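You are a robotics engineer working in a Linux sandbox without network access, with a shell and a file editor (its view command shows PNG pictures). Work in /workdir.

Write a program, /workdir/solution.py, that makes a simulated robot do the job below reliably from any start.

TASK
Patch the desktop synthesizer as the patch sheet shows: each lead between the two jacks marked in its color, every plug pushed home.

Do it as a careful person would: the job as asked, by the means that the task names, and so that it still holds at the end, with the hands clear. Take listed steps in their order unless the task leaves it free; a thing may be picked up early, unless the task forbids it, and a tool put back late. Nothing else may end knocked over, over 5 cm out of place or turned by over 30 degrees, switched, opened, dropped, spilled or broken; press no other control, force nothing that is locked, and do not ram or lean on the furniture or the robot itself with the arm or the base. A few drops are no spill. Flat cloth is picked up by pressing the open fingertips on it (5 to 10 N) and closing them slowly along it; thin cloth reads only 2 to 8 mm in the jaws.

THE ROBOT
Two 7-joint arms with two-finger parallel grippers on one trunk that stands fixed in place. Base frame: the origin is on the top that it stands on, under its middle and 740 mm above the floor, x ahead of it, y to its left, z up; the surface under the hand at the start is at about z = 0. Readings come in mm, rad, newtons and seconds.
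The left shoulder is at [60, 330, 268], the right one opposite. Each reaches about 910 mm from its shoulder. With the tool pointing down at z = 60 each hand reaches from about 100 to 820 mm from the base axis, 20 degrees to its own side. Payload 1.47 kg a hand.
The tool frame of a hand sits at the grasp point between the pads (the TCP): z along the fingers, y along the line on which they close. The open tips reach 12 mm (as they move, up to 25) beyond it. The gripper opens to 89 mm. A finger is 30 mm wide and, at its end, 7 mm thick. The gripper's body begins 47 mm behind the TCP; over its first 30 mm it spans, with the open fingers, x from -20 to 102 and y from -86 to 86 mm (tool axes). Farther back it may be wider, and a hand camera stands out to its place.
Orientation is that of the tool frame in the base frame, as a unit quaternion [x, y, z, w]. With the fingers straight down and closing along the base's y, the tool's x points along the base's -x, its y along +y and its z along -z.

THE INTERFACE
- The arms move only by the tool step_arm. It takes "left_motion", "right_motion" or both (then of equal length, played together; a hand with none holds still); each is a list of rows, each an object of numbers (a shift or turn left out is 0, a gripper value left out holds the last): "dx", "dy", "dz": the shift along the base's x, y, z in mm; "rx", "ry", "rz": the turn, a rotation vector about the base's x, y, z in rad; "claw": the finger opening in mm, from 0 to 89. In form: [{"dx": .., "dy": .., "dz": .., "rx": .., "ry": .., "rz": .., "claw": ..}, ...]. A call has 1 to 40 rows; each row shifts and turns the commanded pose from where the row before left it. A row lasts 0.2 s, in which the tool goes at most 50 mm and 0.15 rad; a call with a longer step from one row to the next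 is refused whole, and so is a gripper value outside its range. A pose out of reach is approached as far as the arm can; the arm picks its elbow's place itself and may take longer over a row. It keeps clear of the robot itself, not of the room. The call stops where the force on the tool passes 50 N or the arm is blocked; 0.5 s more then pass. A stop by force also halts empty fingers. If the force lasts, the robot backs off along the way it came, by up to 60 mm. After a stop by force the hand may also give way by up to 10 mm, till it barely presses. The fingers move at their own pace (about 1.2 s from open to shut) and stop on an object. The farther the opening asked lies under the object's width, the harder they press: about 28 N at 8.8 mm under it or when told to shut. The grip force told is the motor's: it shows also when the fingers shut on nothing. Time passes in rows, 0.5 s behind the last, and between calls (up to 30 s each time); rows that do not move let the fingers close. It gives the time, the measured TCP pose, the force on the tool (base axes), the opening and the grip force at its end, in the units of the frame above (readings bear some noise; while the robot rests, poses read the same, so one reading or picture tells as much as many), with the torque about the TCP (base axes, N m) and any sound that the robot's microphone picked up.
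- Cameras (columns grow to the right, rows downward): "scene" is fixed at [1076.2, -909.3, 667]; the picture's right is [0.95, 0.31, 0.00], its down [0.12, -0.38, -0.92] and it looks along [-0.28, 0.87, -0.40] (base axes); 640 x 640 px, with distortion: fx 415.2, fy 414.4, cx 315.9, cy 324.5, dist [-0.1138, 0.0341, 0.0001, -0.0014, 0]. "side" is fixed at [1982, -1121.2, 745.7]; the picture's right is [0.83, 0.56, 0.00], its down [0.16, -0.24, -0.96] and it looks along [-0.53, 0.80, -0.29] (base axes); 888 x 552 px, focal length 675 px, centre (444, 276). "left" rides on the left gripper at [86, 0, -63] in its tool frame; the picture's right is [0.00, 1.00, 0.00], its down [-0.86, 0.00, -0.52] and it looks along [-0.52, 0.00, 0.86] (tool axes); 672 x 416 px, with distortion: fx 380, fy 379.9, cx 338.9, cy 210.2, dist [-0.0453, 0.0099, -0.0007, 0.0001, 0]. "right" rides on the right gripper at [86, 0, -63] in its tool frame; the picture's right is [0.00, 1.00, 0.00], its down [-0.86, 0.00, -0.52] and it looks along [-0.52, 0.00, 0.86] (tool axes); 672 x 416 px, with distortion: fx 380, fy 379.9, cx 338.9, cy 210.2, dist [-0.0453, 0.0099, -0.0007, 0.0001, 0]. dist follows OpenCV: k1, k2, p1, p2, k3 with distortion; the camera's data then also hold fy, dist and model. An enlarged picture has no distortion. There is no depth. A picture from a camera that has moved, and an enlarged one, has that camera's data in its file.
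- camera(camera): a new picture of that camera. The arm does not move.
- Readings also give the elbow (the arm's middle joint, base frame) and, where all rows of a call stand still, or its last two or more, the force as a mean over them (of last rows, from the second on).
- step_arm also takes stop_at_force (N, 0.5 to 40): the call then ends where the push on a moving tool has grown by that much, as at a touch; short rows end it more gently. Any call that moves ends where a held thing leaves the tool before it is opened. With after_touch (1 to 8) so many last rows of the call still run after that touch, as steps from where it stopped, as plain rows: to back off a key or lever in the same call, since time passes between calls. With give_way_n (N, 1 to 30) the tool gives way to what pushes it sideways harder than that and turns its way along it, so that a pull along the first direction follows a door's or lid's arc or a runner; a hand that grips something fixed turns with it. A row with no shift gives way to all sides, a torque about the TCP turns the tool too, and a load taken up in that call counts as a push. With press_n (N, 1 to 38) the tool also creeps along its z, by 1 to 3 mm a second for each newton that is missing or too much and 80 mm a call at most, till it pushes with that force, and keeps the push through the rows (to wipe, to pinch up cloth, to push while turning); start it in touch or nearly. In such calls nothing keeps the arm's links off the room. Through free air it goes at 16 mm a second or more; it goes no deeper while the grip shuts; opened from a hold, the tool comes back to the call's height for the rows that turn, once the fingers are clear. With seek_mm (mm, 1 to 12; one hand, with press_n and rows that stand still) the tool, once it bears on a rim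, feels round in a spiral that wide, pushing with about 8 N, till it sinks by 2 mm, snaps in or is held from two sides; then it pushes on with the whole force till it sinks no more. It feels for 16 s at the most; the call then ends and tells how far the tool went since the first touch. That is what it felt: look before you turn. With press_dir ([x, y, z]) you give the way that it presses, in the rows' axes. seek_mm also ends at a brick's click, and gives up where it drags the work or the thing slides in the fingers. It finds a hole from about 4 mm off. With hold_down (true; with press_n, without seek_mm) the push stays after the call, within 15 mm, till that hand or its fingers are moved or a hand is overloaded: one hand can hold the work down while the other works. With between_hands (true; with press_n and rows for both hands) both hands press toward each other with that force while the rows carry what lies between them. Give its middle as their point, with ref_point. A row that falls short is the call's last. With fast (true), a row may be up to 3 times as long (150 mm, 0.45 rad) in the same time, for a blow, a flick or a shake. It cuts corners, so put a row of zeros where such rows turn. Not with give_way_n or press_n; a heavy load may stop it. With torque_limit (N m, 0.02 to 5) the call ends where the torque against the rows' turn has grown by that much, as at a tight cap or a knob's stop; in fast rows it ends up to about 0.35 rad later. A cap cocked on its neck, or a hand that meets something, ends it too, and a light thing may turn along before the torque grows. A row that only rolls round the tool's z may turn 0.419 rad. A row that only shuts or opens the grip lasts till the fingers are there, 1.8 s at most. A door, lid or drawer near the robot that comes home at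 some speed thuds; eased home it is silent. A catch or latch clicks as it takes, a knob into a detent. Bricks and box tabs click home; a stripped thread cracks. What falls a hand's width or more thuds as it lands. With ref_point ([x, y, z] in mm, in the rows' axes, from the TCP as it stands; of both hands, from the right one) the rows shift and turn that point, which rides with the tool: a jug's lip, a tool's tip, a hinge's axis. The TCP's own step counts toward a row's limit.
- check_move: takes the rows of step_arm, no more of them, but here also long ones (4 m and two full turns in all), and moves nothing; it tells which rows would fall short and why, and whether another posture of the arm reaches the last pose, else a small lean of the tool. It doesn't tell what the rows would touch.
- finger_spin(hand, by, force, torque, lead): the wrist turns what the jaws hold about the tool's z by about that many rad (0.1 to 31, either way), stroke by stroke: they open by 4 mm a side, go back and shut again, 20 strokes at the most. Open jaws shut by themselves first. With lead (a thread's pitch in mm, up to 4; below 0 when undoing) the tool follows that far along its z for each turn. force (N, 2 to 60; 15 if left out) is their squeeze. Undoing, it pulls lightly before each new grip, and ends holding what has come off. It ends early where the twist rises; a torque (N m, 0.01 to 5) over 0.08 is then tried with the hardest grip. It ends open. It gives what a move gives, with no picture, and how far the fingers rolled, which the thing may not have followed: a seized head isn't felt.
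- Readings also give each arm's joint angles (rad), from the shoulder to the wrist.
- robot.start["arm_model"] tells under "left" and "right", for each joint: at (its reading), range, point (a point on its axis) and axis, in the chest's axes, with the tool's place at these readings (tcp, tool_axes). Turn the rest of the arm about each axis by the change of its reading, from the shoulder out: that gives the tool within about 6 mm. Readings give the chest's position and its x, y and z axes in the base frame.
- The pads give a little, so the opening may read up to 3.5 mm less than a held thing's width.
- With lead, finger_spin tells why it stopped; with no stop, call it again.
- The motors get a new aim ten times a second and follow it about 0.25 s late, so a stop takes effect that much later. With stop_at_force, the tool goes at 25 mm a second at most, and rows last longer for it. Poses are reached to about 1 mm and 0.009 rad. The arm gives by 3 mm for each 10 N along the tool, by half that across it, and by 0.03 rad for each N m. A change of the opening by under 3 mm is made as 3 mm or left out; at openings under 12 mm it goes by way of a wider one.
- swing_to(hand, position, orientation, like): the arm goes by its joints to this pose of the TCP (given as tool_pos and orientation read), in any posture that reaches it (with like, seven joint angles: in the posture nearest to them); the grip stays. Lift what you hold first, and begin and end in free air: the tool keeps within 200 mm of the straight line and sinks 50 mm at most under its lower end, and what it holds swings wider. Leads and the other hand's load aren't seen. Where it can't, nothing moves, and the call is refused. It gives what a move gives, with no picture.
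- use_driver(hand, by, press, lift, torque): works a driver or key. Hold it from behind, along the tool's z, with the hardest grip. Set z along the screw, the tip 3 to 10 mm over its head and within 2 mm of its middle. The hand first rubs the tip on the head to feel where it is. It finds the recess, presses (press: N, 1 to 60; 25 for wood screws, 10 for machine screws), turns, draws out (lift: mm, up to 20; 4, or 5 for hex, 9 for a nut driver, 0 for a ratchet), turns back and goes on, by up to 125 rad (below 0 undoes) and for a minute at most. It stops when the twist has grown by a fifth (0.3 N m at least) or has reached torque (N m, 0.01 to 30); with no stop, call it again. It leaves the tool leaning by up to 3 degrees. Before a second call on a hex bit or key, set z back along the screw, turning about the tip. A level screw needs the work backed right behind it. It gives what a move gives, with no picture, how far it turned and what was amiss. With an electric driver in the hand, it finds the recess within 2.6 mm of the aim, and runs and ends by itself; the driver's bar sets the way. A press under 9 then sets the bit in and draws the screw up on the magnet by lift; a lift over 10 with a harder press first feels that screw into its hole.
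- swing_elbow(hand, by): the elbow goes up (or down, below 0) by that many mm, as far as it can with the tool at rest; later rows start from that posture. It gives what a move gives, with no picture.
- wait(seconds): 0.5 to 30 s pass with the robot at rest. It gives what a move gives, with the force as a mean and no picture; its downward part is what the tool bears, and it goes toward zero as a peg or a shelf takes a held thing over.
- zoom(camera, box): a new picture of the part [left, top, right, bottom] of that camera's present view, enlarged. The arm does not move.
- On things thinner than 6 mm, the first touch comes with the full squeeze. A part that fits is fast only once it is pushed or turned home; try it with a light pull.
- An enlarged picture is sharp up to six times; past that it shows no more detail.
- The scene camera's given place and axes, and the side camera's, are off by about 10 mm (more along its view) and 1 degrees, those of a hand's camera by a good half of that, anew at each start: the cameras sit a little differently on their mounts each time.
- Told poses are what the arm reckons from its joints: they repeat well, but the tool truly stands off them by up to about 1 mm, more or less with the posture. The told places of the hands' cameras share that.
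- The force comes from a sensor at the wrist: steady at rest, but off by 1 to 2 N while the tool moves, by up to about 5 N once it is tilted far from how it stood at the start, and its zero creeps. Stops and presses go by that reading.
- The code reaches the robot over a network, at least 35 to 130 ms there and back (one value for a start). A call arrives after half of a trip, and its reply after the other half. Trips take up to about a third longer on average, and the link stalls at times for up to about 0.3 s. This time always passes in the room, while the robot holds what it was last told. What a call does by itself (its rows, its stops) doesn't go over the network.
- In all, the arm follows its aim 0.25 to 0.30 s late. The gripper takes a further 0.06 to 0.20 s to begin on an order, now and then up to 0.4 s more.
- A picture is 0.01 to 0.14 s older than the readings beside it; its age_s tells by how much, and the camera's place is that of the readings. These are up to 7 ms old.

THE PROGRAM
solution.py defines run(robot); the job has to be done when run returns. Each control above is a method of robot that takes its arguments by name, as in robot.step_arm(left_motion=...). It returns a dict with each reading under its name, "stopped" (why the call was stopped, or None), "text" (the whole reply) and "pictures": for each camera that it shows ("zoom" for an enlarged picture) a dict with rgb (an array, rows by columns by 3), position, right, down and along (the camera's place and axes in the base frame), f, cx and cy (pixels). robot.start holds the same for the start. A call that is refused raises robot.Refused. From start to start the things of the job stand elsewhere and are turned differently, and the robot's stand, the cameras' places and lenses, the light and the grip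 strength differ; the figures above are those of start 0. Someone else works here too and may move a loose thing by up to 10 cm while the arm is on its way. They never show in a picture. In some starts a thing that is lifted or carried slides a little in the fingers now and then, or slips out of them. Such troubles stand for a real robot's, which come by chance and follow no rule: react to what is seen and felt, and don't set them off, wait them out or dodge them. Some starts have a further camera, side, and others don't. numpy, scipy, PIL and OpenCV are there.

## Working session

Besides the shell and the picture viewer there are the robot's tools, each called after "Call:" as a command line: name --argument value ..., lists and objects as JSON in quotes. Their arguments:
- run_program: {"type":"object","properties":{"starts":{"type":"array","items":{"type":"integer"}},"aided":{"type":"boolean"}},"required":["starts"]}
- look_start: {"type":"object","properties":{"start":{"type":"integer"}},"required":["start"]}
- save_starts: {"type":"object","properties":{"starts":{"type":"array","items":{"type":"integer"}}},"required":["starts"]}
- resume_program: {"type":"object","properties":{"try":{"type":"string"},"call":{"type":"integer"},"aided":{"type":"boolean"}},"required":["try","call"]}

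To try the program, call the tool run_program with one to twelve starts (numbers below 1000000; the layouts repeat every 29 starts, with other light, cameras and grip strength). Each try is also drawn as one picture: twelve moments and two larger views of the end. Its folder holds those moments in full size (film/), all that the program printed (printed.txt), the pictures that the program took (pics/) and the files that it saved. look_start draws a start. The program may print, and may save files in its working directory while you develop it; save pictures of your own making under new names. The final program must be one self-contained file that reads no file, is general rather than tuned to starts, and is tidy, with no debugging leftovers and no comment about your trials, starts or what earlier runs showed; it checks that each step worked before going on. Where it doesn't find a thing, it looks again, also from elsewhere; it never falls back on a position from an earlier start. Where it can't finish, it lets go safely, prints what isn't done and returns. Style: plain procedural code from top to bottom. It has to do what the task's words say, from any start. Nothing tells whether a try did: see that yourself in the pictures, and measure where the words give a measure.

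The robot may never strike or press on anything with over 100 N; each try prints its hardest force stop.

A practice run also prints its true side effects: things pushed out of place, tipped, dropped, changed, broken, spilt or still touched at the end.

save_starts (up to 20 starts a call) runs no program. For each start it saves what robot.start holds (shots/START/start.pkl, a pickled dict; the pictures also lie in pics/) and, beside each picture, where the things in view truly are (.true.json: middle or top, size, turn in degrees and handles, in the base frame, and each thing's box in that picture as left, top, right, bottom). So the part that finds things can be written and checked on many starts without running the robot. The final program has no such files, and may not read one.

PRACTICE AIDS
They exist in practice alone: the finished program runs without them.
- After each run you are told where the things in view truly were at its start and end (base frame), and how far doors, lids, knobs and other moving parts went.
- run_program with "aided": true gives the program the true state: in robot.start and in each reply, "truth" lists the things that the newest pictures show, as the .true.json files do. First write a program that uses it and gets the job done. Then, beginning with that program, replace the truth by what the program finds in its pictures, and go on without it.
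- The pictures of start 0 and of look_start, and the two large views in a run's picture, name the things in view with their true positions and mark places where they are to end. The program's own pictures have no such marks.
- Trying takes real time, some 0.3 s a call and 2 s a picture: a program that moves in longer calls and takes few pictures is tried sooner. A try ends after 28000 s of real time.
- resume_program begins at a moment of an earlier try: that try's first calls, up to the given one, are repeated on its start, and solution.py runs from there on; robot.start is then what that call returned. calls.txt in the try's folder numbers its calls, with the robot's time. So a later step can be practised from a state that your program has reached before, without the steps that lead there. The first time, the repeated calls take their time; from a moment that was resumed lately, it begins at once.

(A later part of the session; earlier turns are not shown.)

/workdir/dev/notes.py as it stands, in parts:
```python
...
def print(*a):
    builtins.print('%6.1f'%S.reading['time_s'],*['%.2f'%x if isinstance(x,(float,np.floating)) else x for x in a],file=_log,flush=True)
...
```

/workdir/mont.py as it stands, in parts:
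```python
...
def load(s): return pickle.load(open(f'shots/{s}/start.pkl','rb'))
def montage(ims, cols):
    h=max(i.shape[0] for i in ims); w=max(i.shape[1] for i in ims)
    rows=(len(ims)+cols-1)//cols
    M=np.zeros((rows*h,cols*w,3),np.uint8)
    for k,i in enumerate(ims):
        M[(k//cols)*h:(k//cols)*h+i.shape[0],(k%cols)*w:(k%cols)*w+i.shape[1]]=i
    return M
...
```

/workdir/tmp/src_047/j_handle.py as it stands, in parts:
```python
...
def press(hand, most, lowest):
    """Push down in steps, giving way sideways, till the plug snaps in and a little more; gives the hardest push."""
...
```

Call:
run_program --starts '[401,402]'

```text
start 401: the program ran to its end; ended at 2197 s after 1300 calls; force stops 0; side effects: none; picture: runs/047_start401/film.png
truly, at the start (base frame, mm): red mini lead middle [502.0, -340.0, 11.0]; red mini plug middle [656.0, -345.0, 14.0], turned -94.0 degrees; red mini plug middle [349.0, -335.0, 14.0], turned 85.0 degrees; orange mini lead middle [500.0, -404.0, 11.0]; orange mini plug middle [654.0, -409.0, 14.0], turned -94.0 degrees; orange mini plug middle [347.0, -399.0, 14.0], turned 86.0 degrees; yellow mini lead middle [485.0, 284.0, 11.0]; yellow mini plug middle [638.0, 284.0, 14.0], turned -92.0 degrees; yellow mini plug middle [332.0, 284.0, 14.0], turned 88.0 degrees; green mini lead middle [501.0, -372.0, 11.0]; green mini plug middle [655.0, -377.0, 14.0], turned -94.0 degrees; green mini plug middle [348.0, -367.0, 14.0], turned 86.0 degrees; blue mini lead middle [485.0, 348.0, 11.0]; blue mini plug middle [638.0, 348.0, 14.0], turned -92.0 degrees; blue mini plug middle [332.0, 348.0, 14.0], turned 88.0 degrees; purple mini lead middle [503.0, -308.0, 11.0]
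truly, at the end (base frame, mm): red mini lead middle [442.0, -200.0, 143.0]; red mini plug middle [420.0, -176.0, 58.0], turned -66.0 degrees; red mini plug middle [483.0, -231.0, 57.0], turned 84.0 degrees; orange mini lead middle [416.0, -153.0, 107.0]; orange mini plug middle [484.0, -177.0, 57.0], turned 132.0 degrees; orange mini plug middle [421.0, -122.0, 57.0], turned -73.0 degrees; yellow mini lead middle [415.0, -127.0, 121.0]; yellow mini plug middle [452.0, -155.0, 57.0], turned -148.0 degrees; yellow mini plug middle [421.0, -68.0, 57.0], turned 60.0 degrees; green mini lead middle [441.0, -91.0, 130.0]; green mini plug middle [422.0, -14.0, 57.0], turned -79.0 degrees; green mini plug middle [485.0, -123.0, 57.0], turned 170.0 degrees; blue mini lead middle [495.0, 29.0, 113.0]; blue mini plug middle [488.0, 93.0, 57.0], turned 131.0 degrees; blue mini plug middle [455.0, 7.0, 57.0], turned -12.0 degrees; purple mini lead middle [422.0, 0.0, 112.0]
All leads are patched.

start 402: the program ran to its end; ended at 2664 s after 1556 calls; force stops 0; side effects: none; picture: runs/047_start402/film.png
truly, at the start (base frame, mm): red mini lead middle [156.0, 444.0, 11.0]; red mini plug middle [3.0, 449.0, 14.0], turned 85.0 degrees; red mini plug middle [309.0, 439.0, 14.0], turned -95.0 degrees; orange mini lead middle [158.0, 508.0, 11.0]; orange mini plug middle [5.0, 513.0, 14.0], turned 86.0 degrees; orange mini plug middle [312.0, 503.0, 14.0], turned -94.0 degrees; yellow mini lead middle [165.0, -184.0, 11.0]; yellow mini plug middle [12.0, -184.0, 14.0], turned 88.0 degrees; yellow mini plug middle [318.0, -184.0, 14.0], turned -92.0 degrees; green mini lead middle [157.0, 476.0, 11.0]; green mini plug middle [4.0, 481.0, 14.0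], turned 86.0 degrees; green mini plug middle [310.0, 471.0, 14.0], turned -94.0 degrees; blue mini lead middle [165.0, -248.0, 11.0]; blue mini plug middle [12.0, -248.0, 14.0], turned 88.0 degrees; blue mini plug middle [318.0, -248.0, 14.0], turned -92.0 degrees; purple mini lead middle [155.0, 412.0, 11.0]
truly, at the end (base frame, mm): red mini lead middle [247.0, 278.0, 140.0]; red mini plug middle [269.0, 251.0, 57.0], turned 60.0 degrees; red mini plug middle [207.0, 308.0, 57.0], turned -137.0 degrees; orange mini lead middle [236.0, 231.0, 141.0]; orange mini plug middle [205.0, 254.0, 57.0], turned 17.0 degrees; orange mini plug middle [267.0, 197.0, 57.0], turned -126.0 degrees; yellow mini lead middle [276.0, 207.0, 128.0]; yellow mini plug middle [236.0, 231.0, 57.0], turned -5.0 degrees; yellow mini plug middle [265.0, 143.0, 57.0], turned 89.0 degrees; green mini lead middle [227.0, 112.0, 82.0]; green mini plug middle [203.0, 199.0, 57.0], turned -9.0 degrees; green mini plug middle [263.0, 89.0, 57.0], turned -111.0 degrees; blue mini lead middle [193.0, 36.0, 95.0]; blue mini plug middle [230.0, 69.0, 60.0], turned -156.0 degrees; blue mini plug middle [194.0, -16.0, 57.0], turned -10.0 degrees; purple mini lead middle [205.0, 31.0, 95.0]
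The white lead: the plug did not go home
All leads are patched.
```

```bash
cd /workdir && md5sum solution.py && cat runs/047_start402/printed.txt && ls runs/047_start402 && ls runs/047_start402/film && ls runs/047_start402/pics | wc -l && ls runs/047_start402/pics | tail -8 && head -5 runs/047_start402/calls.txt && grep -n -i -E "snap|pop|thud" runs/047_start402/calls.txt | head -40
```

```text
50937ec49a28b2e314c0bf7328cbe9ec  solution.py
The white lead: the plug did not go home
All leads are patched.
calls.txt
film
film.png
pics
printed.txt
solution.py
00_0s.png
01_47s.png
02_119s.png
03_195s.png
04_393s.png
05_638s.png
06_916s.png
07_1129s.png
08_1546s.png
09_1909s.png
10_2478s.png
11_2664s.png
308
952_zoom.json
952_zoom.png
955_zoom.json
955_zoom.png
966_zoom.json
966_zoom.png
970_zoom.json
970_zoom.png
1 1.6 s swing_to
2 3.1 s swing_to
3 4.7 s swing_to
4 6.2 s swing_to
5 7.5 s swing_to
```

View /workdir/runs/047_start402/film.png

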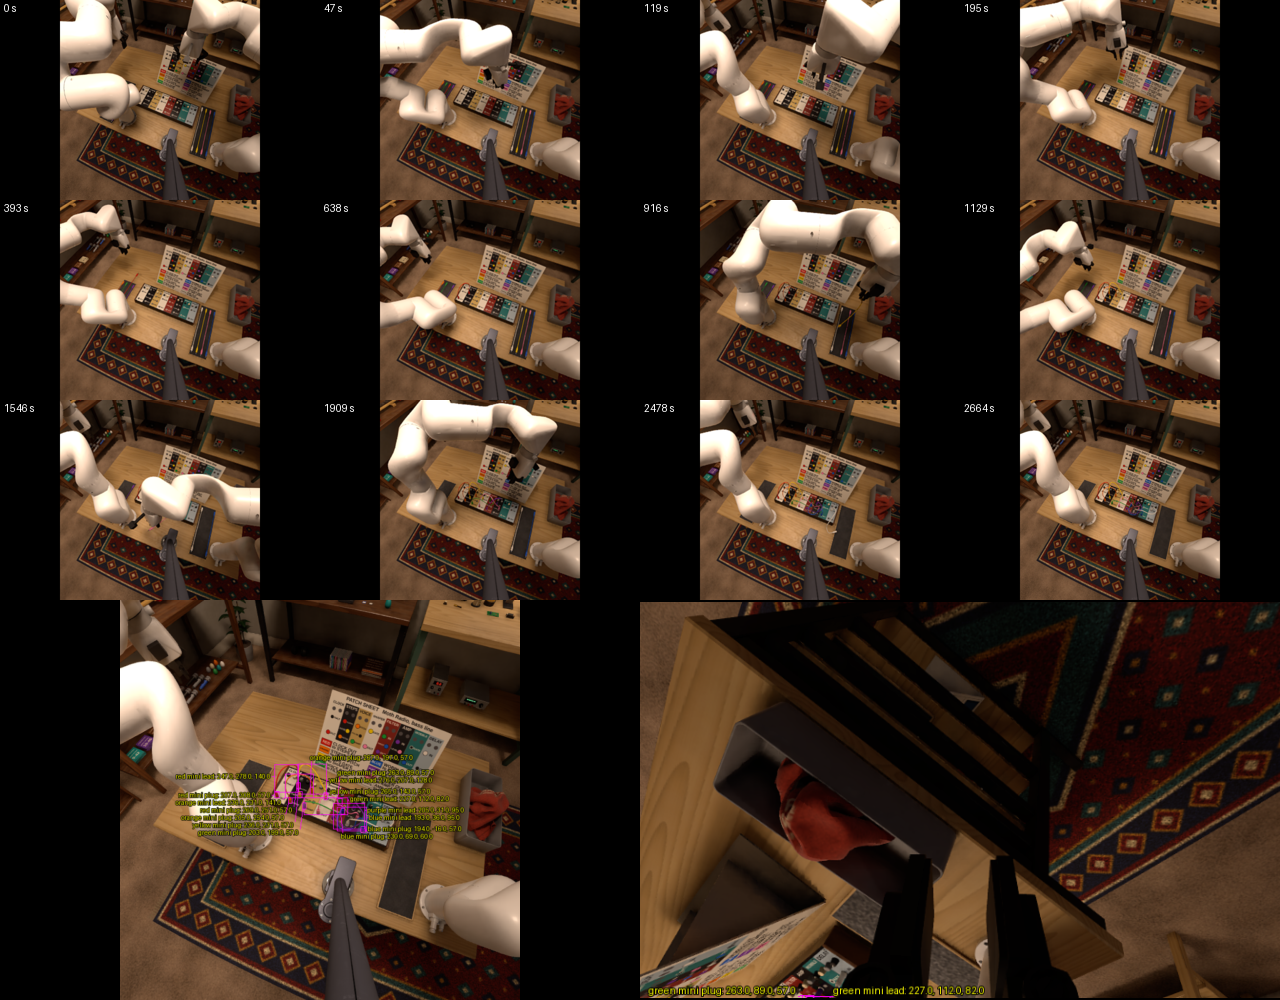

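```bash
cd /workdir && ls runs/047_start402/pics/*.png | sed 's/.*\///' | sort -n | tr '\n' ' '; echo; cat src/h_plug.py | sed -n 1,5p; grep -n "def plugs_shown" -A32 src/*.py | cut -d- -f3- | head -60; cat tmp/sv.py
```

```text
000_left.png 000_right.png 000_scene.png 000_side.png 013_left.png 015_right.png 029_left.png 032_left.png 038_left.png 042_left.png 049_left.png 052_left.png 056_left.png 072_right.png 076_right.png 082_right.png 085_right.png 092_right.png 097_right.png 101_right.png 108_right.png 114_right.png 144_left.png 147_left.png 153_left.png 156_left.png 163_left.png 166_left.png 169_left.png 184_right.png 187_right.png 193_right.png 196_right.png 202_right.png 207_right.png 210_right.png 224_left.png 229_left.png 233_left.png 241_left.png 245_left.png 257_right.png 262_right.png 266_right.png 277_zoom.png 280_zoom.png 302_zoom.png 305_zoom.png 320_zoom.png 324_zoom.png 367_zoom.png 370_zoom.png 373_zoom.png 385_zoom.png 389_zoom.png 441_zoom.png 444_zoom.png 452_zoom.png 455_zoom.png 472_zoom.png 476_zoom.png 520_zoom.png 523_zoom.png 536_zoom.png 540_zoom.png 583_zoom.png 586_zoom.png 589_zoom.png 603_zoom.png 607_zoom.png 649_zoom.png 652_zoom.png 655_zoom.png 658_zoom.png 662_zoom.png 665_zoom.png 668_zoom.png 671_zoom.png 682_zoom.png 686_zoom.png 733_zoom.png 737_zoom.png 759_zoom.png 762_zoom.png 779_zoom.png 783_zoom.png 821_zoom.png 824_zoom.png 835_zoom.png 839_zoom.png 881_zoom.png 884_zoom.png 887_zoom.png 901_zoom.png 905_zoom.png 948_zoom.png 952_zoom.png 955_zoom.png 966_zoom.png 970_zoom.png 1010_zoom.png 1013_zoom.png 1032_zoom.png 1035_zoom.png 1053_zoom.png 1057_zoom.png 1092_zoom.png 1095_zoom.png 1106_zoom.png 1110_zoom.png 1147_zoom.png 1150_zoom.png 1153_zoom.png 1167_zoom.png 1171_zoom.png 1210_zoom.png 1213_zoom.png 1216_zoom.png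 1219_zoom.png 1230_zoom.png 1234_zoom.png 1297_zoom.png 1300_zoom.png 1303_zoom.png 1321_zoom.png 1325_zoom.png 1372_zoom.png 1375_zoom.png 1378_zoom.png 1390_zoom.png 1394_zoom.png 1466_left.png 1470_left.png 1475_left.png 1478_left.png 1483_left.png 1487_left.png 1491_left.png 1496_zoom.png 1499_zoom.png 1502_zoom.png 1534_zoom.png 1537_zoom.png 1540_zoom.png 1543_zoom.png 1546_zoom.png 1549_zoom.png 1552_zoom.png 1563_zoom.png 1567_zoom.png 1612_right.png 1616_right.png 1621_right.png 1625_right.png 

# ---------------------------------------------------------------- finding plugs

def learn_colours(hand, views):
    """A table for this camera: how likely each colour of pixel shows each lead, judged by the panel's white."""
src/h_plug.py:147:def plugs_shown(views, synth):
    """For each seated plug, how plainly its colour shows over its jack in the best of the pictures."""
    shown = dict.fromkeys(S.seated, 0.0)
    for view in views:
        for colour in set(S.seated.values()):
            image = likeness(view, colour, view.f / 380)
            for jack in set(S.seated) & set(S.patch[colour]):
                barrel = to_base(synth, JACKS[jack] + np.outer([4, 9, 14, 19], UP))
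                seen = sample(view, barrel[None], image)[0] * in_picture(view, barrel)
                shown[jack] = max(shown[jack], (seen.min() + seen.mean()) / 2)
    return shown


def trace_cable(colour, views, start, way):
    """Follow the cable from one of its ends, keeping the likeliest ways; gives points along it and how well each shows."""
    images = []
    for view in views:
        size = view.f / view.told[0][2]
        image = likeness(view, colour, size)
        thin = image - cv2.morphologyEx(image, cv2.MORPH_OPEN, np.ones((int(14 * size) | 1,) * 2, np.uint8))
        images.append(np.minimum(cv2.GaussianBlur(thin, (0, 0), 1.2 * size), 0.4) / 0.4)
    random, ways = np.random.default_rng(0), way[None]
    paths, shown, scores = start[None, None], np.zeros((1, 1)), np.zeros(1)
    for _ in range(int(CABLE_LENGTH / TRACE_STEP)):
        old = np.repeat(np.arange(len(ways)), 12000 // len(ways))
        new = unit(ways[old] + random.normal(0, 0.2, (len(old), 3)))
        points = paths[old, -1] + TRACE_STEP * new
        seen = np.mean([sample(view, points[None], image)[0] * in_picture(view, points) for view, image in zip(views, images)], 0)
        fresh = np.linalg.norm(paths[old, :-2] - points[:, None], axis=2).min(1, initial=99) > 10
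        total = scores[old] + fresh * seen ** 2 - 1.2 * ((new - ways[old]) ** 2).sum(1) - 9 * (height_of(points) < 0)
        order = np.argsort(-total)
        kept = order[np.sort(np.unique(np.round(np.c_[points / 3, 3 * new])[order], axis=0, return_index=True)[1])[:800]]
        paths, shown = np.concatenate([paths[old[kept]], points[kept, None]], 1), np.c_[shown[old[kept]], seen[kept]]cat: tmp/sv.py: No such file or directory
```

```bash
cd /workdir && awk '{print $4}' runs/047_start402/calls.txt | sort | uniq -c; sed -n '1100,1556p' runs/047_start402/calls.txt | awk '{k=$4; if(k!=p){printf "%s:%s(%ss) ",$1,k,int($2)}; p=k}' | fold -w 220
```

```text
     51 camera
     42 check_move
    864 step_arm
    321 swing_to
    179 wait
     99 zoom
1100:step_arm(1976s) 1102:wait(1980s) 1103:zoom(1980s) 1104:step_arm(1981s) 1133:swing_to(2017s) 1139:step_arm(2025s) 1140:wait(2026s) 1141:zoom(2026s) 1142:step_arm(2027s) 1143:wait(2028s) 1144:zoom(2028s) 1145:step_arm
(2030s) 1146:wait(2031s) 1147:zoom(2031s) 1148:step_arm(2033s) 1149:wait(2034s) 1150:zoom(2034s) 1151:check_move(2034s) 1153:step_arm(2037s) 1154:wait(2038s) 1155:step_arm(2040s) 1160:wait(2067s) 1161:zoom(2067s) 1162:st
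ep_arm(2068s) 1164:wait(2072s) 1165:zoom(2072s) 1166:step_arm(2073s) 1218:swing_to(2139s) 1225:step_arm(2148s) 1226:wait(2149s) 1227:zoom(2149s) 1228:step_arm(2151s) 1229:wait(2152s) 1230:zoom(2152s) 1231:step_arm(2154s)
 1232:wait(2155s) 1233:zoom(2155s) 1234:check_move(2158s) 1236:step_arm(2161s) 1237:wait(2162s) 1238:step_arm(2164s) 1247:wait(2201s) 1248:step_arm(2216s) 1250:wait(2218s) 1251:zoom(2218s) 1252:step_arm(2219s) 1254:wait(
2223s) 1255:zoom(2223s) 1256:step_arm(2224s) 1294:swing_to(2271s) 1299:step_arm(2279s) 1300:wait(2280s) 1301:zoom(2280s) 1302:step_arm(2281s) 1303:wait(2282s) 1304:zoom(2282s) 1305:step_arm(2285s) 1306:wait(2286s) 1307:z
oom(2286s) 1308:check_move(2288s) 1310:step_arm(2291s) 1311:wait(2292s) 1312:step_arm(2294s) 1318:wait(2321s) 1319:zoom(2321s) 1320:step_arm(2322s) 1322:wait(2326s) 1323:zoom(2326s) 1324:step_arm(2327s) 1391:swing_to(241
9s) 1393:wait(2422s) 1394:camera(2422s) 1395:swing_to(2423s) 1397:wait(2425s) 1398:camera(2425s) 1399:swing_to(2426s) 1402:wait(2430s) 1403:camera(2430s) 1404:swing_to(2431s) 1405:wait(2432s) 1406:camera(2432s) 1407:swin
g_to(2434s) 1410:wait(2438s) 1411:camera(2438s) 1412:swing_to(2439s) 1414:wait(2442s) 1415:camera(2442s) 1416:swing_to(2443s) 1418:wait(2445s) 1419:camera(2445s) 1420:swing_to(2451s) 1422:step_arm(2453s) 1423:wait(2455s)
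 1424:zoom(2455s) 1425:step_arm(2456s) 1426:wait(2457s) 1427:zoom(2457s) 1428:step_arm(2459s) 1429:wait(2460s) 1430:zoom(2460s) 1431:swing_to(2469s) 1442:check_move(2485s) 1444:step_arm(2488s) 1445:wait(2489s) 1446:step_
arm(2491s) 1454:swing_to(2524s) 1459:step_arm(2532s) 1460:wait(2533s) 1461:zoom(2533s) 1462:step_arm(2534s) 1463:wait(2535s) 1464:zoom(2535s) 1465:step_arm(2537s) 1466:wait(2538s) 1467:zoom(2538s) 1468:step_arm(2541s) 14
69:wait(2542s) 1470:zoom(2542s) 1471:step_arm(2544s) 1472:wait(2545s) 1473:zoom(2545s) 1474:step_arm(2547s) 1475:wait(2548s) 1476:zoom(2548s) 1477:step_arm(2551s) 1478:wait(2552s) 1479:zoom(2552s) 1480:check_move(2555s) 
1482:step_arm(2561s) 1483:wait(2563s) 1484:step_arm(2565s) 1489:wait(2586s) 1490:zoom(2586s) 1491:step_arm(2587s) 1493:wait(2591s) 1494:zoom(2591s) 1495:step_arm(2592s) 1533:swing_to(2638s) 1537:wait(2644s) 1538:camera(2
644s) 1539:swing_to(2645s) 1541:wait(2648s) 1542:camera(2648s) 1543:swing_to(2649s) 1546:wait(2652s) 1547:camera(2652s) 1548:swing_to(2653s) 1550:wait(2656s) 1551:camera(2656s) 1552:swing_to(2658s) 
```

```bash
cd /workdir && cat sv.py; P=runs/047_start402/pics; python3 sv.py 2 900 $P/1612_right.png $P/1616_right.png $P/1621_right.png $P/1625_right.png && cp tmp/m.png tmp/m1.png; python3 sv.py 4 480 $P/1106_zoom.png $P/1110_zoom.png $P/1167_zoom.png $P/1171_zoom.png $P/1230_zoom.png $P/1234_zoom.png $P/1321_zoom.png $P/1325_zoom.png $P/1390_zoom.png $P/1394_zoom.png $P/1563_zoom.png $P/1567_zoom.png
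```

```text
import sys,pickle,cv2,numpy as np
def load(f):
    d=pickle.load(open(f,'rb'))
    for v in d['views']:
        if v.rgb.ndim<3: v.rgb=np.ascontiguousarray(cv2.imdecode(v.rgb,1)[...,::-1])
    return d
def montage(ims,cols,w,out='/workdir/tmp/m.png'):
    ims=[cv2.resize(i,(w,int(i.shape[0]*w/i.shape[1])),interpolation=cv2.INTER_AREA) for i in ims]
    h=max(i.shape[0] for i in ims); M=np.zeros((h*((len(ims)+cols-1)//cols),w*cols,3),np.uint8)
    for k,i in enumerate(ims): M[k//cols*h:k//cols*h+i.shape[0],k%cols*w:k%cols*w+w]=i
    cv2.imwrite(out,M[...,::-1])
if __name__=='__main__':
    ims=[]
    for f in sys.argv[3:]:
        ims+=[v.rgb for v in load(f)['views']] if f.endswith('pkl') else [cv2.imread(f)[...,::-1]]
    montage(ims,int(sys.argv[1]),int(sys.argv[2]))
```

View /workdir/tmp/m1.png

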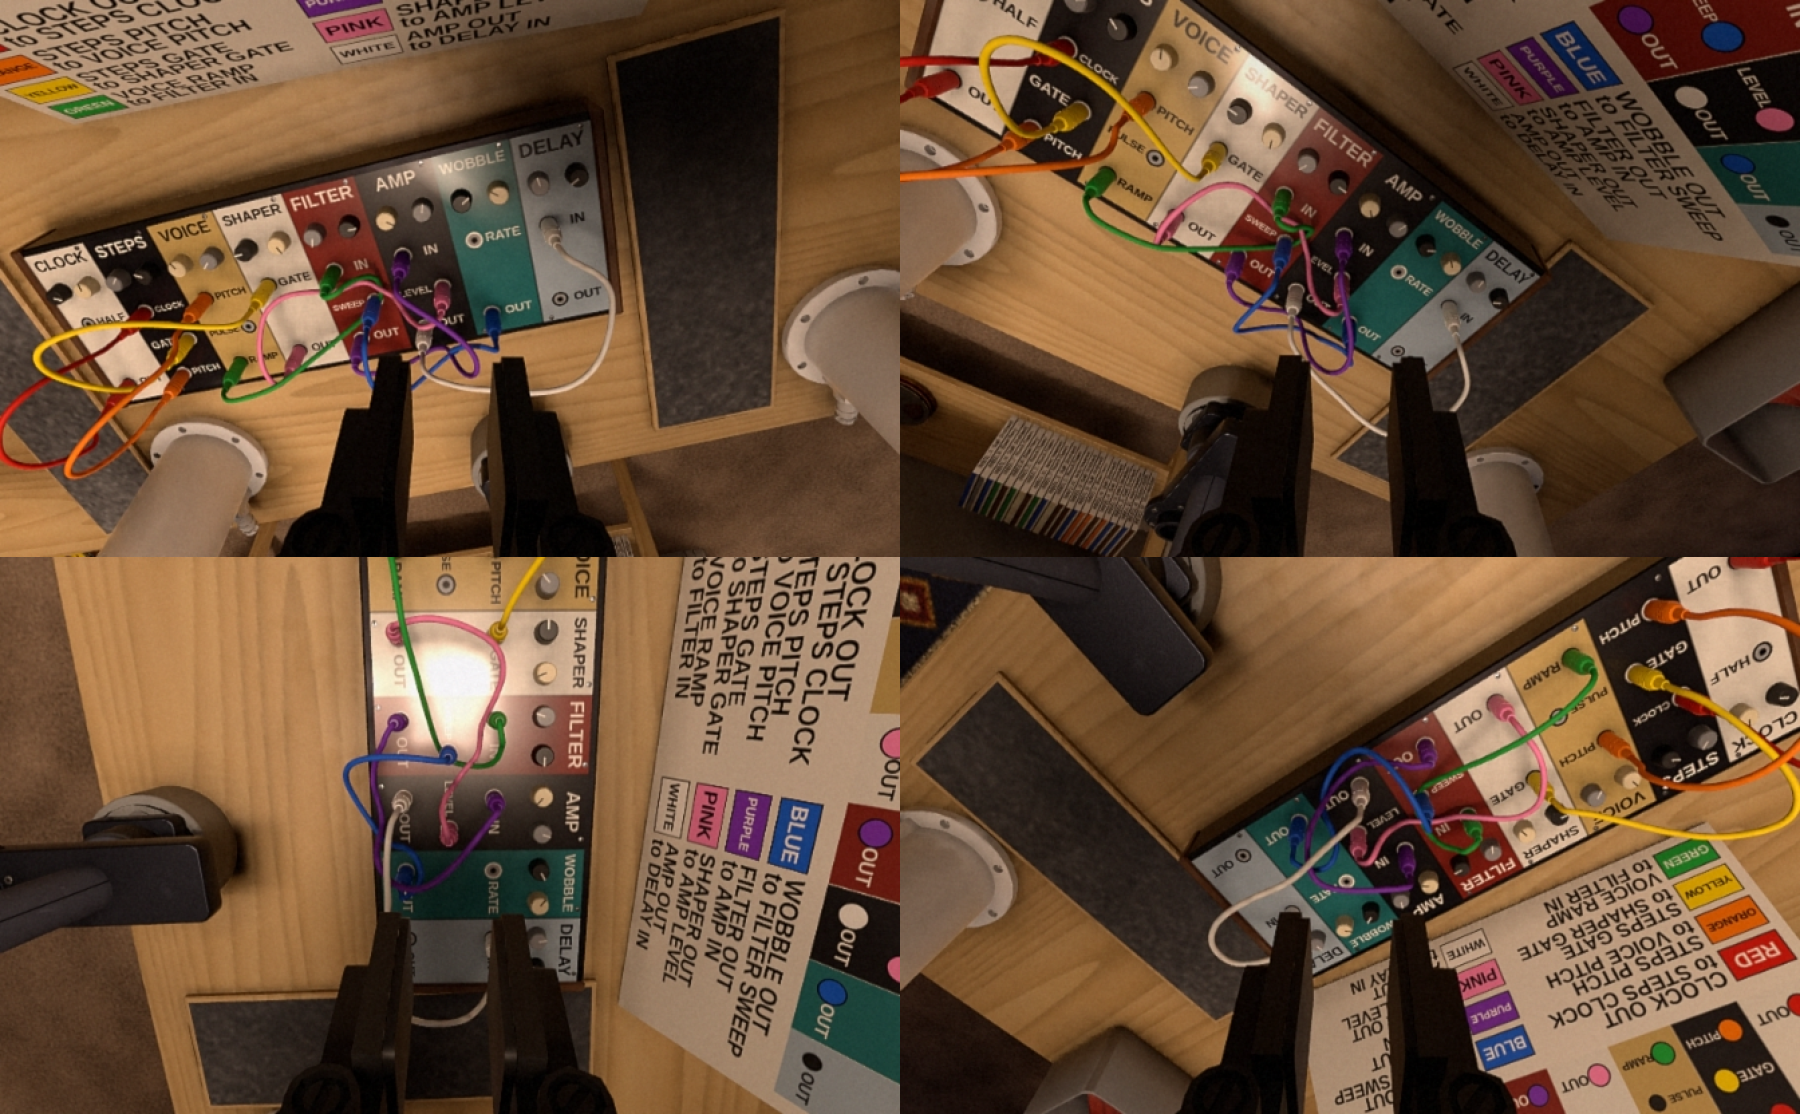

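View /workdir/tmp/m.png

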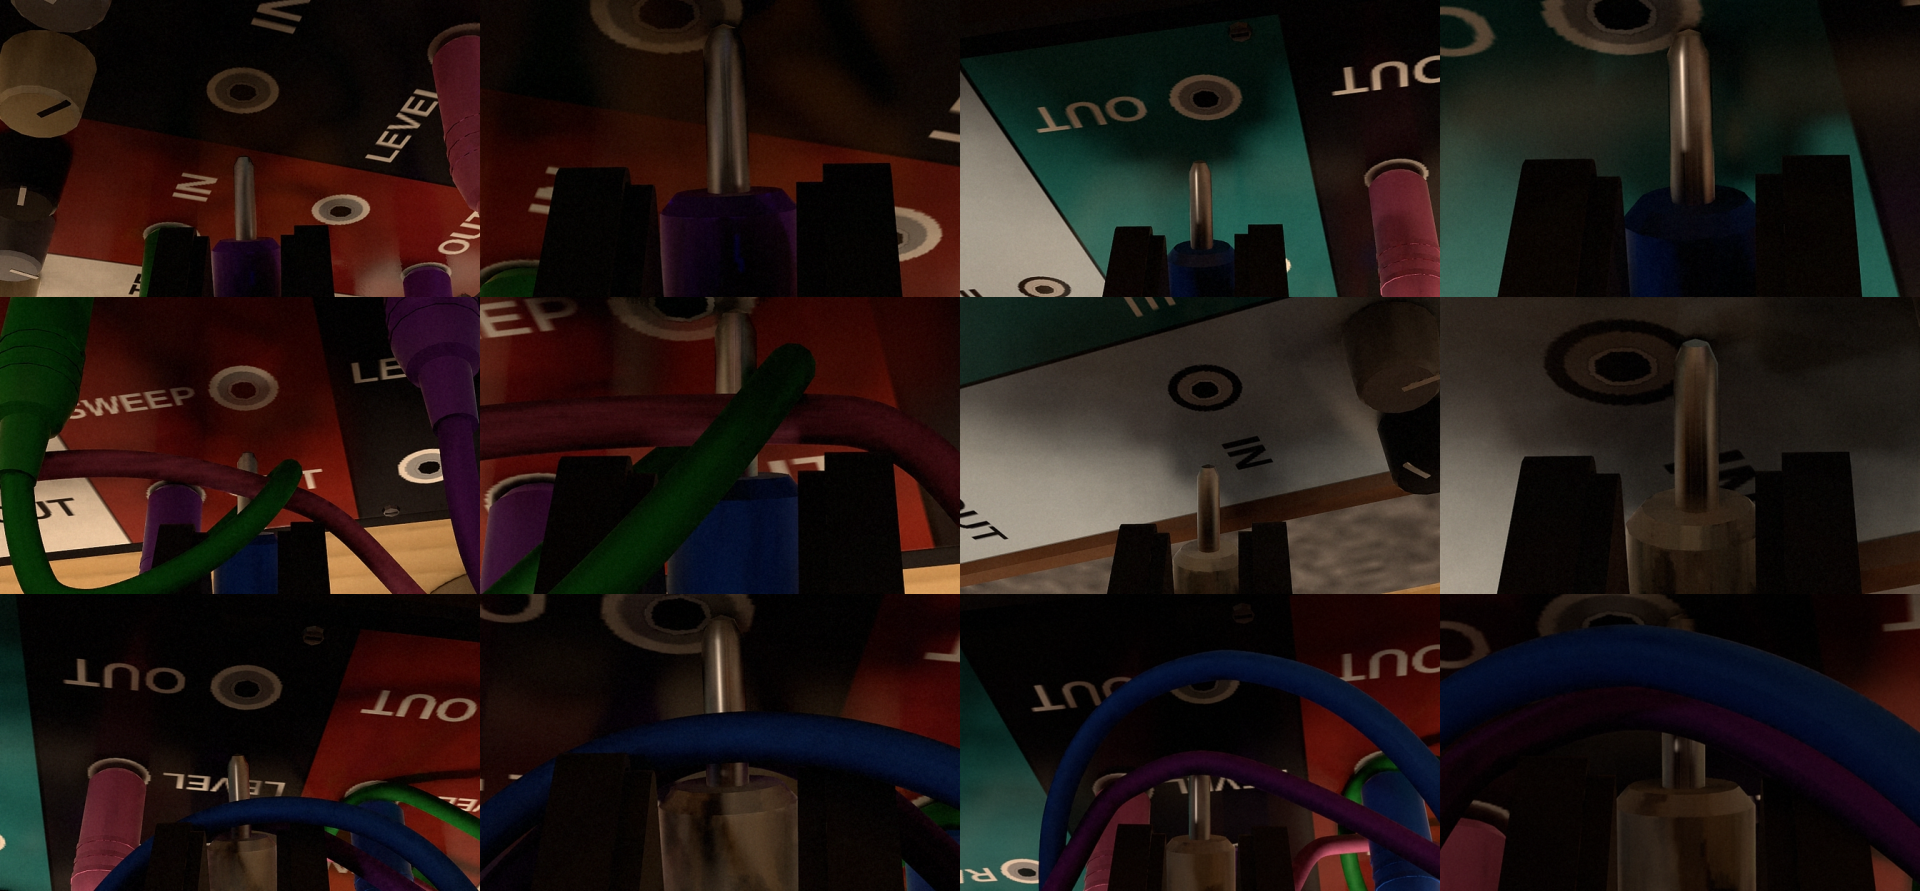

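```bash
cd /workdir && sed -n '1165,1219p' runs/047_start402/calls.txt | awk '{printf "%s:%.1f ", $1, $2-p; p=$2}'; echo; sed -n '1323,1392p' runs/047_start402/calls.txt | awk '{printf "%s:%.1f ", $1, $2-p; p=$2}'; echo;  sed -n '1103,1134p' runs/047_start402/calls.txt | awk '{printf "%s:%.1f ", $1, $2-p; p=$2}'; echo; grep -c stuck runs/04[13]_start*/log.txt | tr '\n' ' '; echo; sed -n 108,200p src/j_handle.py
```

```text
1165:2072.3 1166:0.9 1167:1.0 1168:0.8 1169:0.8 1170:1.9 1171:1.3 1172:1.4 1173:1.4 1174:1.4 1175:0.7 1176:1.4 1177:1.4 1178:1.4 1179:1.3 1180:1.4 1181:1.4 1182:1.0 1183:1.0 1184:0.9 1185:1.0 1186:0.8 1187:0.8 1188:0.8 1189:0.8 1190:0.7 1191:0.8 1192:0.8 1193:0.8 1194:0.7 1195:0.8 1196:0.8 1197:0.8 1198:0.7 1199:0.8 1200:0.8 1201:0.8 1202:0.7 1203:0.8 1204:0.8 1205:0.8 1206:1.9 1207:1.6 1208:1.2 1209:0.7 1210:0.8 1211:0.8 1212:1.0 1213:0.7 1214:0.8 1215:0.8 1216:1.5 1217:7.4 1218:8.9 1219:1.4 
1323:2326.6 1324:0.8 1325:1.0 1326:0.8 1327:0.8 1328:1.7 1329:1.4 1330:1.4 1331:1.4 1332:1.3 1333:1.0 1334:0.8 1335:1.0 1336:0.9 1337:1.0 1338:0.8 1339:0.8 1340:0.8 1341:0.7 1342:0.8 1343:0.8 1344:0.8 1345:0.7 1346:0.8 1347:0.8 1348:0.8 1349:0.7 1350:0.8 1351:0.8 1352:0.8 1353:0.7 1354:0.8 1355:0.8 1356:0.8 1357:0.7 1358:0.8 1359:0.8 1360:0.8 1361:0.7 1362:0.8 1363:1.0 1364:1.8 1365:1.5 1366:0.8 1367:0.8 1368:0.8 1369:0.7 1370:0.8 1371:0.8 1372:0.8 1373:0.7 1374:0.8 1375:0.8 1376:0.8 1377:0.8 1378:0.7 1379:0.8 1380:0.8 1381:0.8 1382:0.7 1383:3.6 1384:1.4 1385:17.9 1386:3.9 1387:2.1 1388:1.5 1389:8.6 1390:0.9 1391:1.2 1392:1.2 
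1103:1980.9 1104:0.9 1105:1.0 1106:0.8 1107:0.8 1108:1.8 1109:1.3 1110:1.4 1111:1.6 1112:1.3 1113:1.4 1114:0.8 1115:1.3 1116:0.8 1117:1.0 1118:1.0 1119:0.9 1120:0.8 1121:0.8 1122:0.8 1123:0.8 1124:0.7 1125:0.8 1126:0.8 1127:0.8 1128:0.7 1129:0.8 1130:0.8 1131:1.4 1132:7.6 1133:1.3 1134:1.0 
runs/041_start377/log.txt:0 runs/041_start378/log.txt:0 runs/041_start379/log.txt:0 runs/041_start380/log.txt:0 runs/041_start381/log.txt:0 runs/041_start382/log.txt:0 runs/041_start383/log.txt:0 runs/041_start384/log.txt:0 runs/041_start385/log.txt:2 runs/041_start386/log.txt:0 runs/041_start387/log.txt:2 runs/041_start388/log.txt:0 runs/043_start389/log.txt:1 runs/043_start390/log.txt:0 runs/043_start391/log.txt:2 runs/043_start392/log.txt:0 runs/043_start393/log.txt:0 runs/043_start394/log.txt:0 runs/043_start395/log.txt:3 runs/043_start396/log.txt:0 runs/043_start397/log.txt:0 runs/043_start398/log.txt:0 runs/043_start399/log.txt:1 runs/043_start400/log.txt:1 
def aim(hand, jack):
    """Where the camera sees the jack, or else the panel round it, and a picture that shows the plug."""
    place = to_base(S.synth, JACKS[jack])
    view = close = held_picture(hand, place + 17 * heading(np.arange(8) * np.pi / 4))
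    spots = {number: pixel for number, pixel in spot_jacks(view, S.synth, 8).items() if number == jack}
    if not spots:
        view = look(hand)
        spots = fit_synth(view, S.synth, (12, 5))[1]
    if not spots:
        if spot_jacks(view, S.synth, 2.5) or max(plugs_shown([view], S.synth).values(), default=0) > PLAIN:
            note("blind")
            return place, close
        raise Setback("the jack is not where it was")
    offsets = []
    for number, pixel in spots.items():
        camera, sight = ray(view, pixel)
        offsets.append(camera + sight * (place[2] - camera[2]) / sight[2] - to_base(S.synth, JACKS[number]))
    offset = np.median(offsets, 0)
    note("hole offset", offset, len(spots))
    S.synth = frame(S.synth.origin + 0.3 * offset, S.synth.yaw)
    return place + offset, close


def pinch_now(hand):
    position, axes = pose_now(hand)
    return position + axes @ PINCH


def push_now(hand):
    return force_now(hand) - S.force_zero


def feel_tip(hand, hole, tilt, view):
    """Touch the panel beside the jack and look again: gives where the ball of the plug's tip is in the tool."""
    position, axes = pose_now(hand)
    beside = hole + 5 * axes[:, 1] - axes @ (PINCH + PINCH_TO_TIP * held_axis(tilt))
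    glide(hand, [(np.r_[beside[:2], position[2] - 3], axes)], 4, stop_at_force=3)
    if not glide(hand, [shifted(pose_now(hand), (hole[2] + 14 - pinch_now(hand)[2]) * UP)], 1.2, stop_at_force=2.5):
        raise Setback("the pin did not meet the panel")
    views = [view, held_picture(hand)]
    note_view("tip", *views, hole=hole, tilt=tilt)
    note_held("touch %.1f" % (pinch_now(hand) - hole)[2], hand)
    return find_tip(views, hole[2] + PIN_RADIUS, tilt)


def press_along(hand, shifts, force):
    step_rows(hand, [dict(dx=shift[0], dy=shift[1]) for shift in shifts],
              press_n=float(np.clip(force + S.force_zero[2], 1, force + 3)), press_dir=[0, 0, -1])
    check_grip(hand, 7)


def stand_up(hand, hole, yaw, ball, short):
    """Set the tip down just short of the jack's mouth and, pressing lightly, take the pinch over the jack.
    Tells whether the plug may stand now."""
    axes, ahead = pose_now(hand)[1], heading(yaw)
    reach, caught = (axes @ (ball - PINCH)) @ ahead, False
    glide(hand, [shifted(pose_now(hand), 4 * UP)], 4)
    for height in (3.5, 1.7, 0):
        glide(hand, [(hole - short * np.clip(reach / 15, 0, 1) * ahead + (PIN_RADIUS + height) * UP - axes @ ball, axes)], 3)
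    for count in range(12):
        rest = (hole - pinch_now(hand)) @ ahead + (1.5 if caught else 0)
        if count and (rest < 0.5 or not caught and reach - rest > 11):
            break
        steps = int(np.clip(np.ceil(rest), 1, 4))
        aside = caught * axes[:, 1] * np.clip(0.4 * push_now(hand) @ axes[:, 1], -1, 1)
        press_along(hand, [UP * 0] * (2 * (count == 0)) + [ahead * min(rest / steps, 1.0) + aside / steps] * steps, 2.7)
        caught = caught or push_now(hand) @ ahead < -2
        note_held("arc %s" % ((pinch_now(hand) - hole) @ np.c_[ahead, axes[:, 1], UP]), hand)
        if push_now(hand) @ ahead < -13:
            glide(hand, [shifted(pose_now(hand), -10 * ahead)], 4)
            raise Setback("the plug does not turn in the fingers")
    note("caught", caught, "sunk", np.linalg.norm(ball - PINCH) + PIN_RADIUS - (pinch_now(hand) - hole)[2])
    return caught or reach < 9


def rock_in(hand, yaw, level):
    """Rock the standing plug, pressing lightly, till the pinch has sunk to the level."""
    ways = np.c_[heading(yaw), pose_now(hand)[1][:, 1]]
    for shift in [0.8 * push_now(hand), *(ways @ way for way in ((-4, 0), (4, 3), (4, -3), (-4, -3), (0, 3)))]:
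        if pinch_now(hand)[2] > level:
            press_along(hand, np.outer([0.5, 0.5, 0, 0], shift), 5)
            note("  rock", level - pinch_now(hand)[2], push_now(hand))


def held_by_jack(hand):
    """Whether the plug, with the push taken off it, resists a small move to either side."""
    glide(hand, [shifted(pose_now(hand), push_now(hand).clip([-5, -5, 0], 8) * 0.55 + 0.5 * UP)], 3)
    side, pushes = pose_now(hand)[1][:, 1], []
    for way in (1.5, -3, 1.5):
        step_rows(hand, [dict(dx=way * side[0], dy=way * side[1])] * 2)
        pushes.append(push_now(hand) @ side)
    note("sideways", np.array(pushes))
    return pushes[1] - pushes[0] > 4.2
```

```bash
cd /workdir && grep -E "from|press|felt|stuck|sideways" runs/043_start392/log.txt | cut -c1-150 | head -48; cat dev/n8.py | head -80
```

```text
 354.0   sideways [-3.1  6.1 -0.3]
 354.0   from 17.65
 354.8     press 16.51 [0.  1.  2.4] False
 355.7     press 15.19 [-1.9  0.3  5. ] False
 356.6     press 12.60 [-0.2 -1.7  4.3] False
 357.4     press 11.79 [-1.5  0.9  7.4] False
 358.3     press 10.81 [-2.  -1.9 11.4] False
 359.1     press 10.14 [-2.1  0.6 14.2] False
 360.0     press 7.60 [-0.5  0.  13.6] False
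 360.8     press 5.69 [-1.3 -1.1 13.5] True
 471.0   sideways [-4.1  4.1  1.2]
 471.0   from 14.76
 471.9     press 14.49 [0.1 1.7 3. ] False
 472.7     press 13.54 [-0.4  0.5  4.5] False
 473.6     press 10.63 [-0.2  2.   4.4] False
 474.4     press 10.55 [-0.8  1.5  6.4] False
 475.3     press 10.61 [-0.4  3.3  9.1] False
 476.2     press 10.43 [-1.1  2.5 10.5] False
 477.0     press 10.32 [-0.7  1.7 12.4] False
 477.9     press 9.42 [-0.6  2.1 13.7] False
 478.7     press 9.41 [ 0.3  2.2 15.8] False
 479.6     press 8.66 [ 0.2  0.  16.8] False
 480.4     press 7.77 [ 0.2  0.8 18.8] False
 481.3     press 3.57 [ 0.8 -1.  15.6] True
 622.4   sideways [-6.6  5.2 -1.8]
 622.4   from 16.36
 623.2     press 15.78 [-1.2  0.1  4.4] False
 624.1     press 15.05 [-0.8  0.1  7.4] False
 624.9     press 12.49 [-1.  -0.1  6.9] False
 625.8     press 12.45 [-2.3 -3.2 13.6] False
 626.6     press 10.97 [-0.2 -0.7 14.2] False
 627.5     press 10.03 [-0.5 -2.2 16.8] False
 628.4     press 6.74 [ 0.7  0.4 13.8] False
 629.2     press 5.23 [ 0.4 -1.1 15.5] True
 734.0   sideways [-2.7  3.   1.4]
 734.0   from 13.19
 734.8     press 12.69 [1.1 1.4 3. ] False
 735.7     press 11.99 [0.9 0.2 4.8] False
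 736.5     press 9.98 [ 1.1 -1.2  4.2] False
 737.4     press 9.71 [0.3 3.4 7.9] False
 738.2     press 9.59 [ 0.9  2.8 10.2] False
 739.1     press 9.39 [ 0.7  1.3 12.1] False
 739.9     press 8.41 [ 1.   2.3 14.5] False
 740.8     press 8.19 [ 1.5  1.4 15.9] False
 741.9     press 5.33 [ 1.1 -2.3 12.8] False
 742.8     press 2.88 [ 0.4  0.3 14.9] True
 872.4   sideways [-4.2  4.6  0.4]
 872.4   from 15.43
NLEADS=8; TMAX=4200
```

```bash
cd /workdir && python3 - <<'E'
import glob,re
import numpy as np
rows=[]
for f in sorted(glob.glob('runs/04[13]_start*/log.txt')):
    L=open(f).read().split('\n')
    cur=None
    for l in L:
        m=re.match(r'\s*([\d.]+)\s+(.*)',l)
        if not m: continue
        t,s=float(m[1]),m[2]
        if s.startswith('sideways'):
            cur=dict(f=f[5:17],t=t,seq=[],stuck=0); rows.append(cur)
        elif s.startswith('from') and cur: cur['seq'].append(('F',float(s.split()[1])))
        elif s.startswith('stuck') and cur: cur['stuck']+=1
        elif s.startswith('press') and cur:
            m=re.match(r'press\s+(\S+)\s+\[(.*)\]\s+(\w+)',s)
            if m: cur['seq'].append((float(m[1]),float(m[2].split()[2]),m[3]=='True'))
import pickle; pickle.dump(rows,open('tmp/press.pkl','wb'))
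for r in rows:
    if r['stuck']:
        print(r['f'],r['t'],' '.join(('|%.1f|'%x[1]) if x[0]=='F' else '%.1f/%d%s'%(x[0],x[1],'*'*x[2]) for x in r['seq']))
print(len(rows))
E
grep -h -E "TRUTH" runs/041_start385/log.txt | head -3 | cut -c1-900
```

```text
041_start385 1182.2 |13.7| 13.7/2 13.4/5 12.4/7 10.9/7 10.6/10 10.6/14 10.6/16 10.6/19 10.6/22 10.7/24 10.6/27 10.6/29 10.6/28 10.5/28 10.5/28 |3.1| 2.6/5 1.6/8 0.4/11 0.1/12 -0.2/15 |11.2| 11.2/2 11.2/5 11.3/9 9.5/10 8.0/10* 7.2/13*
041_start387 1430.1 |17.4| 16.1/4 16.0/7 15.5/10 15.2/12 15.0/15 13.7/17 13.4/20 13.4/23 13.7/25 12.9/27 12.6/28 12.5/28 12.4/28 12.2/30
041_start387 2405.9 |16.5| 16.5/4 13.3/2 11.0/3 10.5/5 9.7/9 9.0/12 8.3/14 7.4/17 6.7/19 6.0/22 5.6/25 5.2/27 5.2/30 5.2/29 5.2/29 5.2/28 5.2/28 |4.8| 4.8/3 4.9/8 4.8/13 4.7/17 4.4/21 4.3/22 4.2/28 4.0/32 3.7/35 3.0/38 2.9/38 2.4/40 2.3/39 1.2/40 0.7/40 0.3/40 0.2/40 -1.5/39*
043_start389 1073.5 |16.2| 15.4/4 15.1/9 14.2/12 13.3/15 13.3/19 13.3/23 12.6/25 10.8/25 9.6/25 8.2/26 7.1/27 6.5/27 5.1/28 5.0/28 5.0/28 4.4/29 4.3/29 4.2/29 |8.8| 8.7/10 8.7/18 8.8/22 8.7/26 8.8/27 8.7/29 8.8/31 8.7/31 8.7/29 8.7/29
043_start391 314.6 |18.0| 17.6/4 17.1/8 16.3/10 15.3/13 15.3/20 15.2/24 13.6/25 12.4/25 11.3/26 11.3/27 10.3/26 9.5/29 9.3/29 9.3/29 9.1/29 9.1/28 |7.2| 5.1/3 3.7/5 2.5/9 1.1/15 1.0/19 1.0/25 1.0/27 0.9/28 0.9/31 0.9/29 0.8/29 |12.9| 13.0/4 13.0/7 12.8/10 12.6/13 9.0/12* 8.7/13*
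043_start395 915.8 |15.7| 14.8/3 13.9/6 11.7/5 10.8/7 10.4/9 9.8/12 9.1/15 8.9/16 8.6/19 8.1/22 7.1/24 6.7/25 6.3/27 5.4/28 5.3/28 5.1/28 5.1/28 4.6/29 4.6/29 |0.9| 1.0/1 0.9/7 0.7/10 0.7/13 0.6/16 0.6/19 0.3/22 0.3/24 0.2/26 0.1/28 0.1/29 0.0/28 0.0/28 -0.0/30 |15.6| 15.6/2 15.6/5 15.6/7 15.6/11 15.4/14 15.4/18 15.3/20 15.2/23 14.2/24 13.4/26 13.2/26 13.0/28 12.5/28 12.4/28 12.4/29 12.0/30 12.0/30 12.0/28 |9.4| 9.4/3 9.4/6 9.4/8 9.4/11 9.4/14 9.6/17 9.6/21 9.6/23 9.5/26 9.4/28 9.4/31 8.7/34 7.8/35 6.4/36 -0.1/28
043_start399 1413.7 |18.8| 18.7/7 18.4/10 18.4/13 18.3/16 18.3/19 18.4/23 18.0/25 16.9/25 16.2/26 15.2/27 14.4/27 13.7/27 13.0/27 11.8/28 11.4/27 10.4/27 10.0/27 8.2/27 7.3/26 5.2/25 4.5/26 3.6/27 2.1/26 0.6/25 -1.3/26
043_start400 391.7 |14.7| 13.8/3 13.1/8 10.6/8 10.1/12 10.1/16 10.4/24 10.3/29 10.2/28 10.2/28 10.1/29 10.1/29 |7.9| 7.6/5 6.7/9 6.2/14 5.1/19 1.9/15*
431
2694.0   TRUTH 10 re1:57.0 re2:57.0 ye3:58.0 or4:57.0 or5:57.0 gr7:57.0 ye8:57.0 gr10:57.0 bl11:57.0 bl17:57.0
```

```bash
cd /workdir && cat runs/047_start402/pics/1612_right.json | head -c 600; echo; cat > tmp/crop.py <<'E'
import sys,json,cv2,numpy as np,glob,os
sys.path.insert(0,'/workdir'); from sv import montage
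d=sys.argv[1]; P=np.array(eval(sys.argv[2]),float); R=float(sys.argv[3]); lo=int(sys.argv[4]); ims=[]
for f in sorted(glob.glob(d+'/pics/*.json'),key=lambda f:int(os.path.basename(f).split('_')[0])):
    n=int(os.path.basename(f).split('_')[0])
    if n<lo or 'true' in f: continue
    c=json.load(open(f)); im=cv2.imread(f[:-5]+'.png')
    v=P-np.array(c['position']); z=v@np.array(c['along'])
    if z<20: continue
    x,y=v@np.array(c['right'])/z,v@np.array(c['down'])/z
    k=c.get('dist') or [0]*5; r2=x*x+y*y; g=1+k[0]*r2+k[1]*r2*r2
    u,w=c['cx']+c['f']*x*g,c['cy']+c['f']*y*g; r=R*c['f']/z
    if not(0<u<im.shape[1] and 0<w<im.shape[0]): continue
    s=200/r; M=np.array([[s,0,200-s*u],[0,s,200-s*w]])
    o=cv2.warpAffine(im,M,(400,400),flags=cv2.INTER_CUBIC)
    o=(255*(o/255.)**0.7).astype(np.uint8)
    cv2.putText(o,str(n),(5,22),0,0.7,(255,255,255),2); ims.append(o[...,::-1])
montage(ims[:15],5,360)
print(len(ims))
E
python3 tmp/crop.py runs/047_start402 '[230,69,58]' 30 1235
```

```text
{"position": [402.6, -46.3, 383.8], "right": [-0.286, -0.9582, -0.0036], "down": [-0.8422, 0.2496, 0.4779], "along": [-0.457, 0.1397, -0.8785], "f": 380.0, "cx": 338.9, "cy": 210.2, "fy": 379.9, "dist": [-0.0453, 0.0099, -0.0007, 0.0001, 0], "model": "radial", "age_s": 0.036}
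17
```

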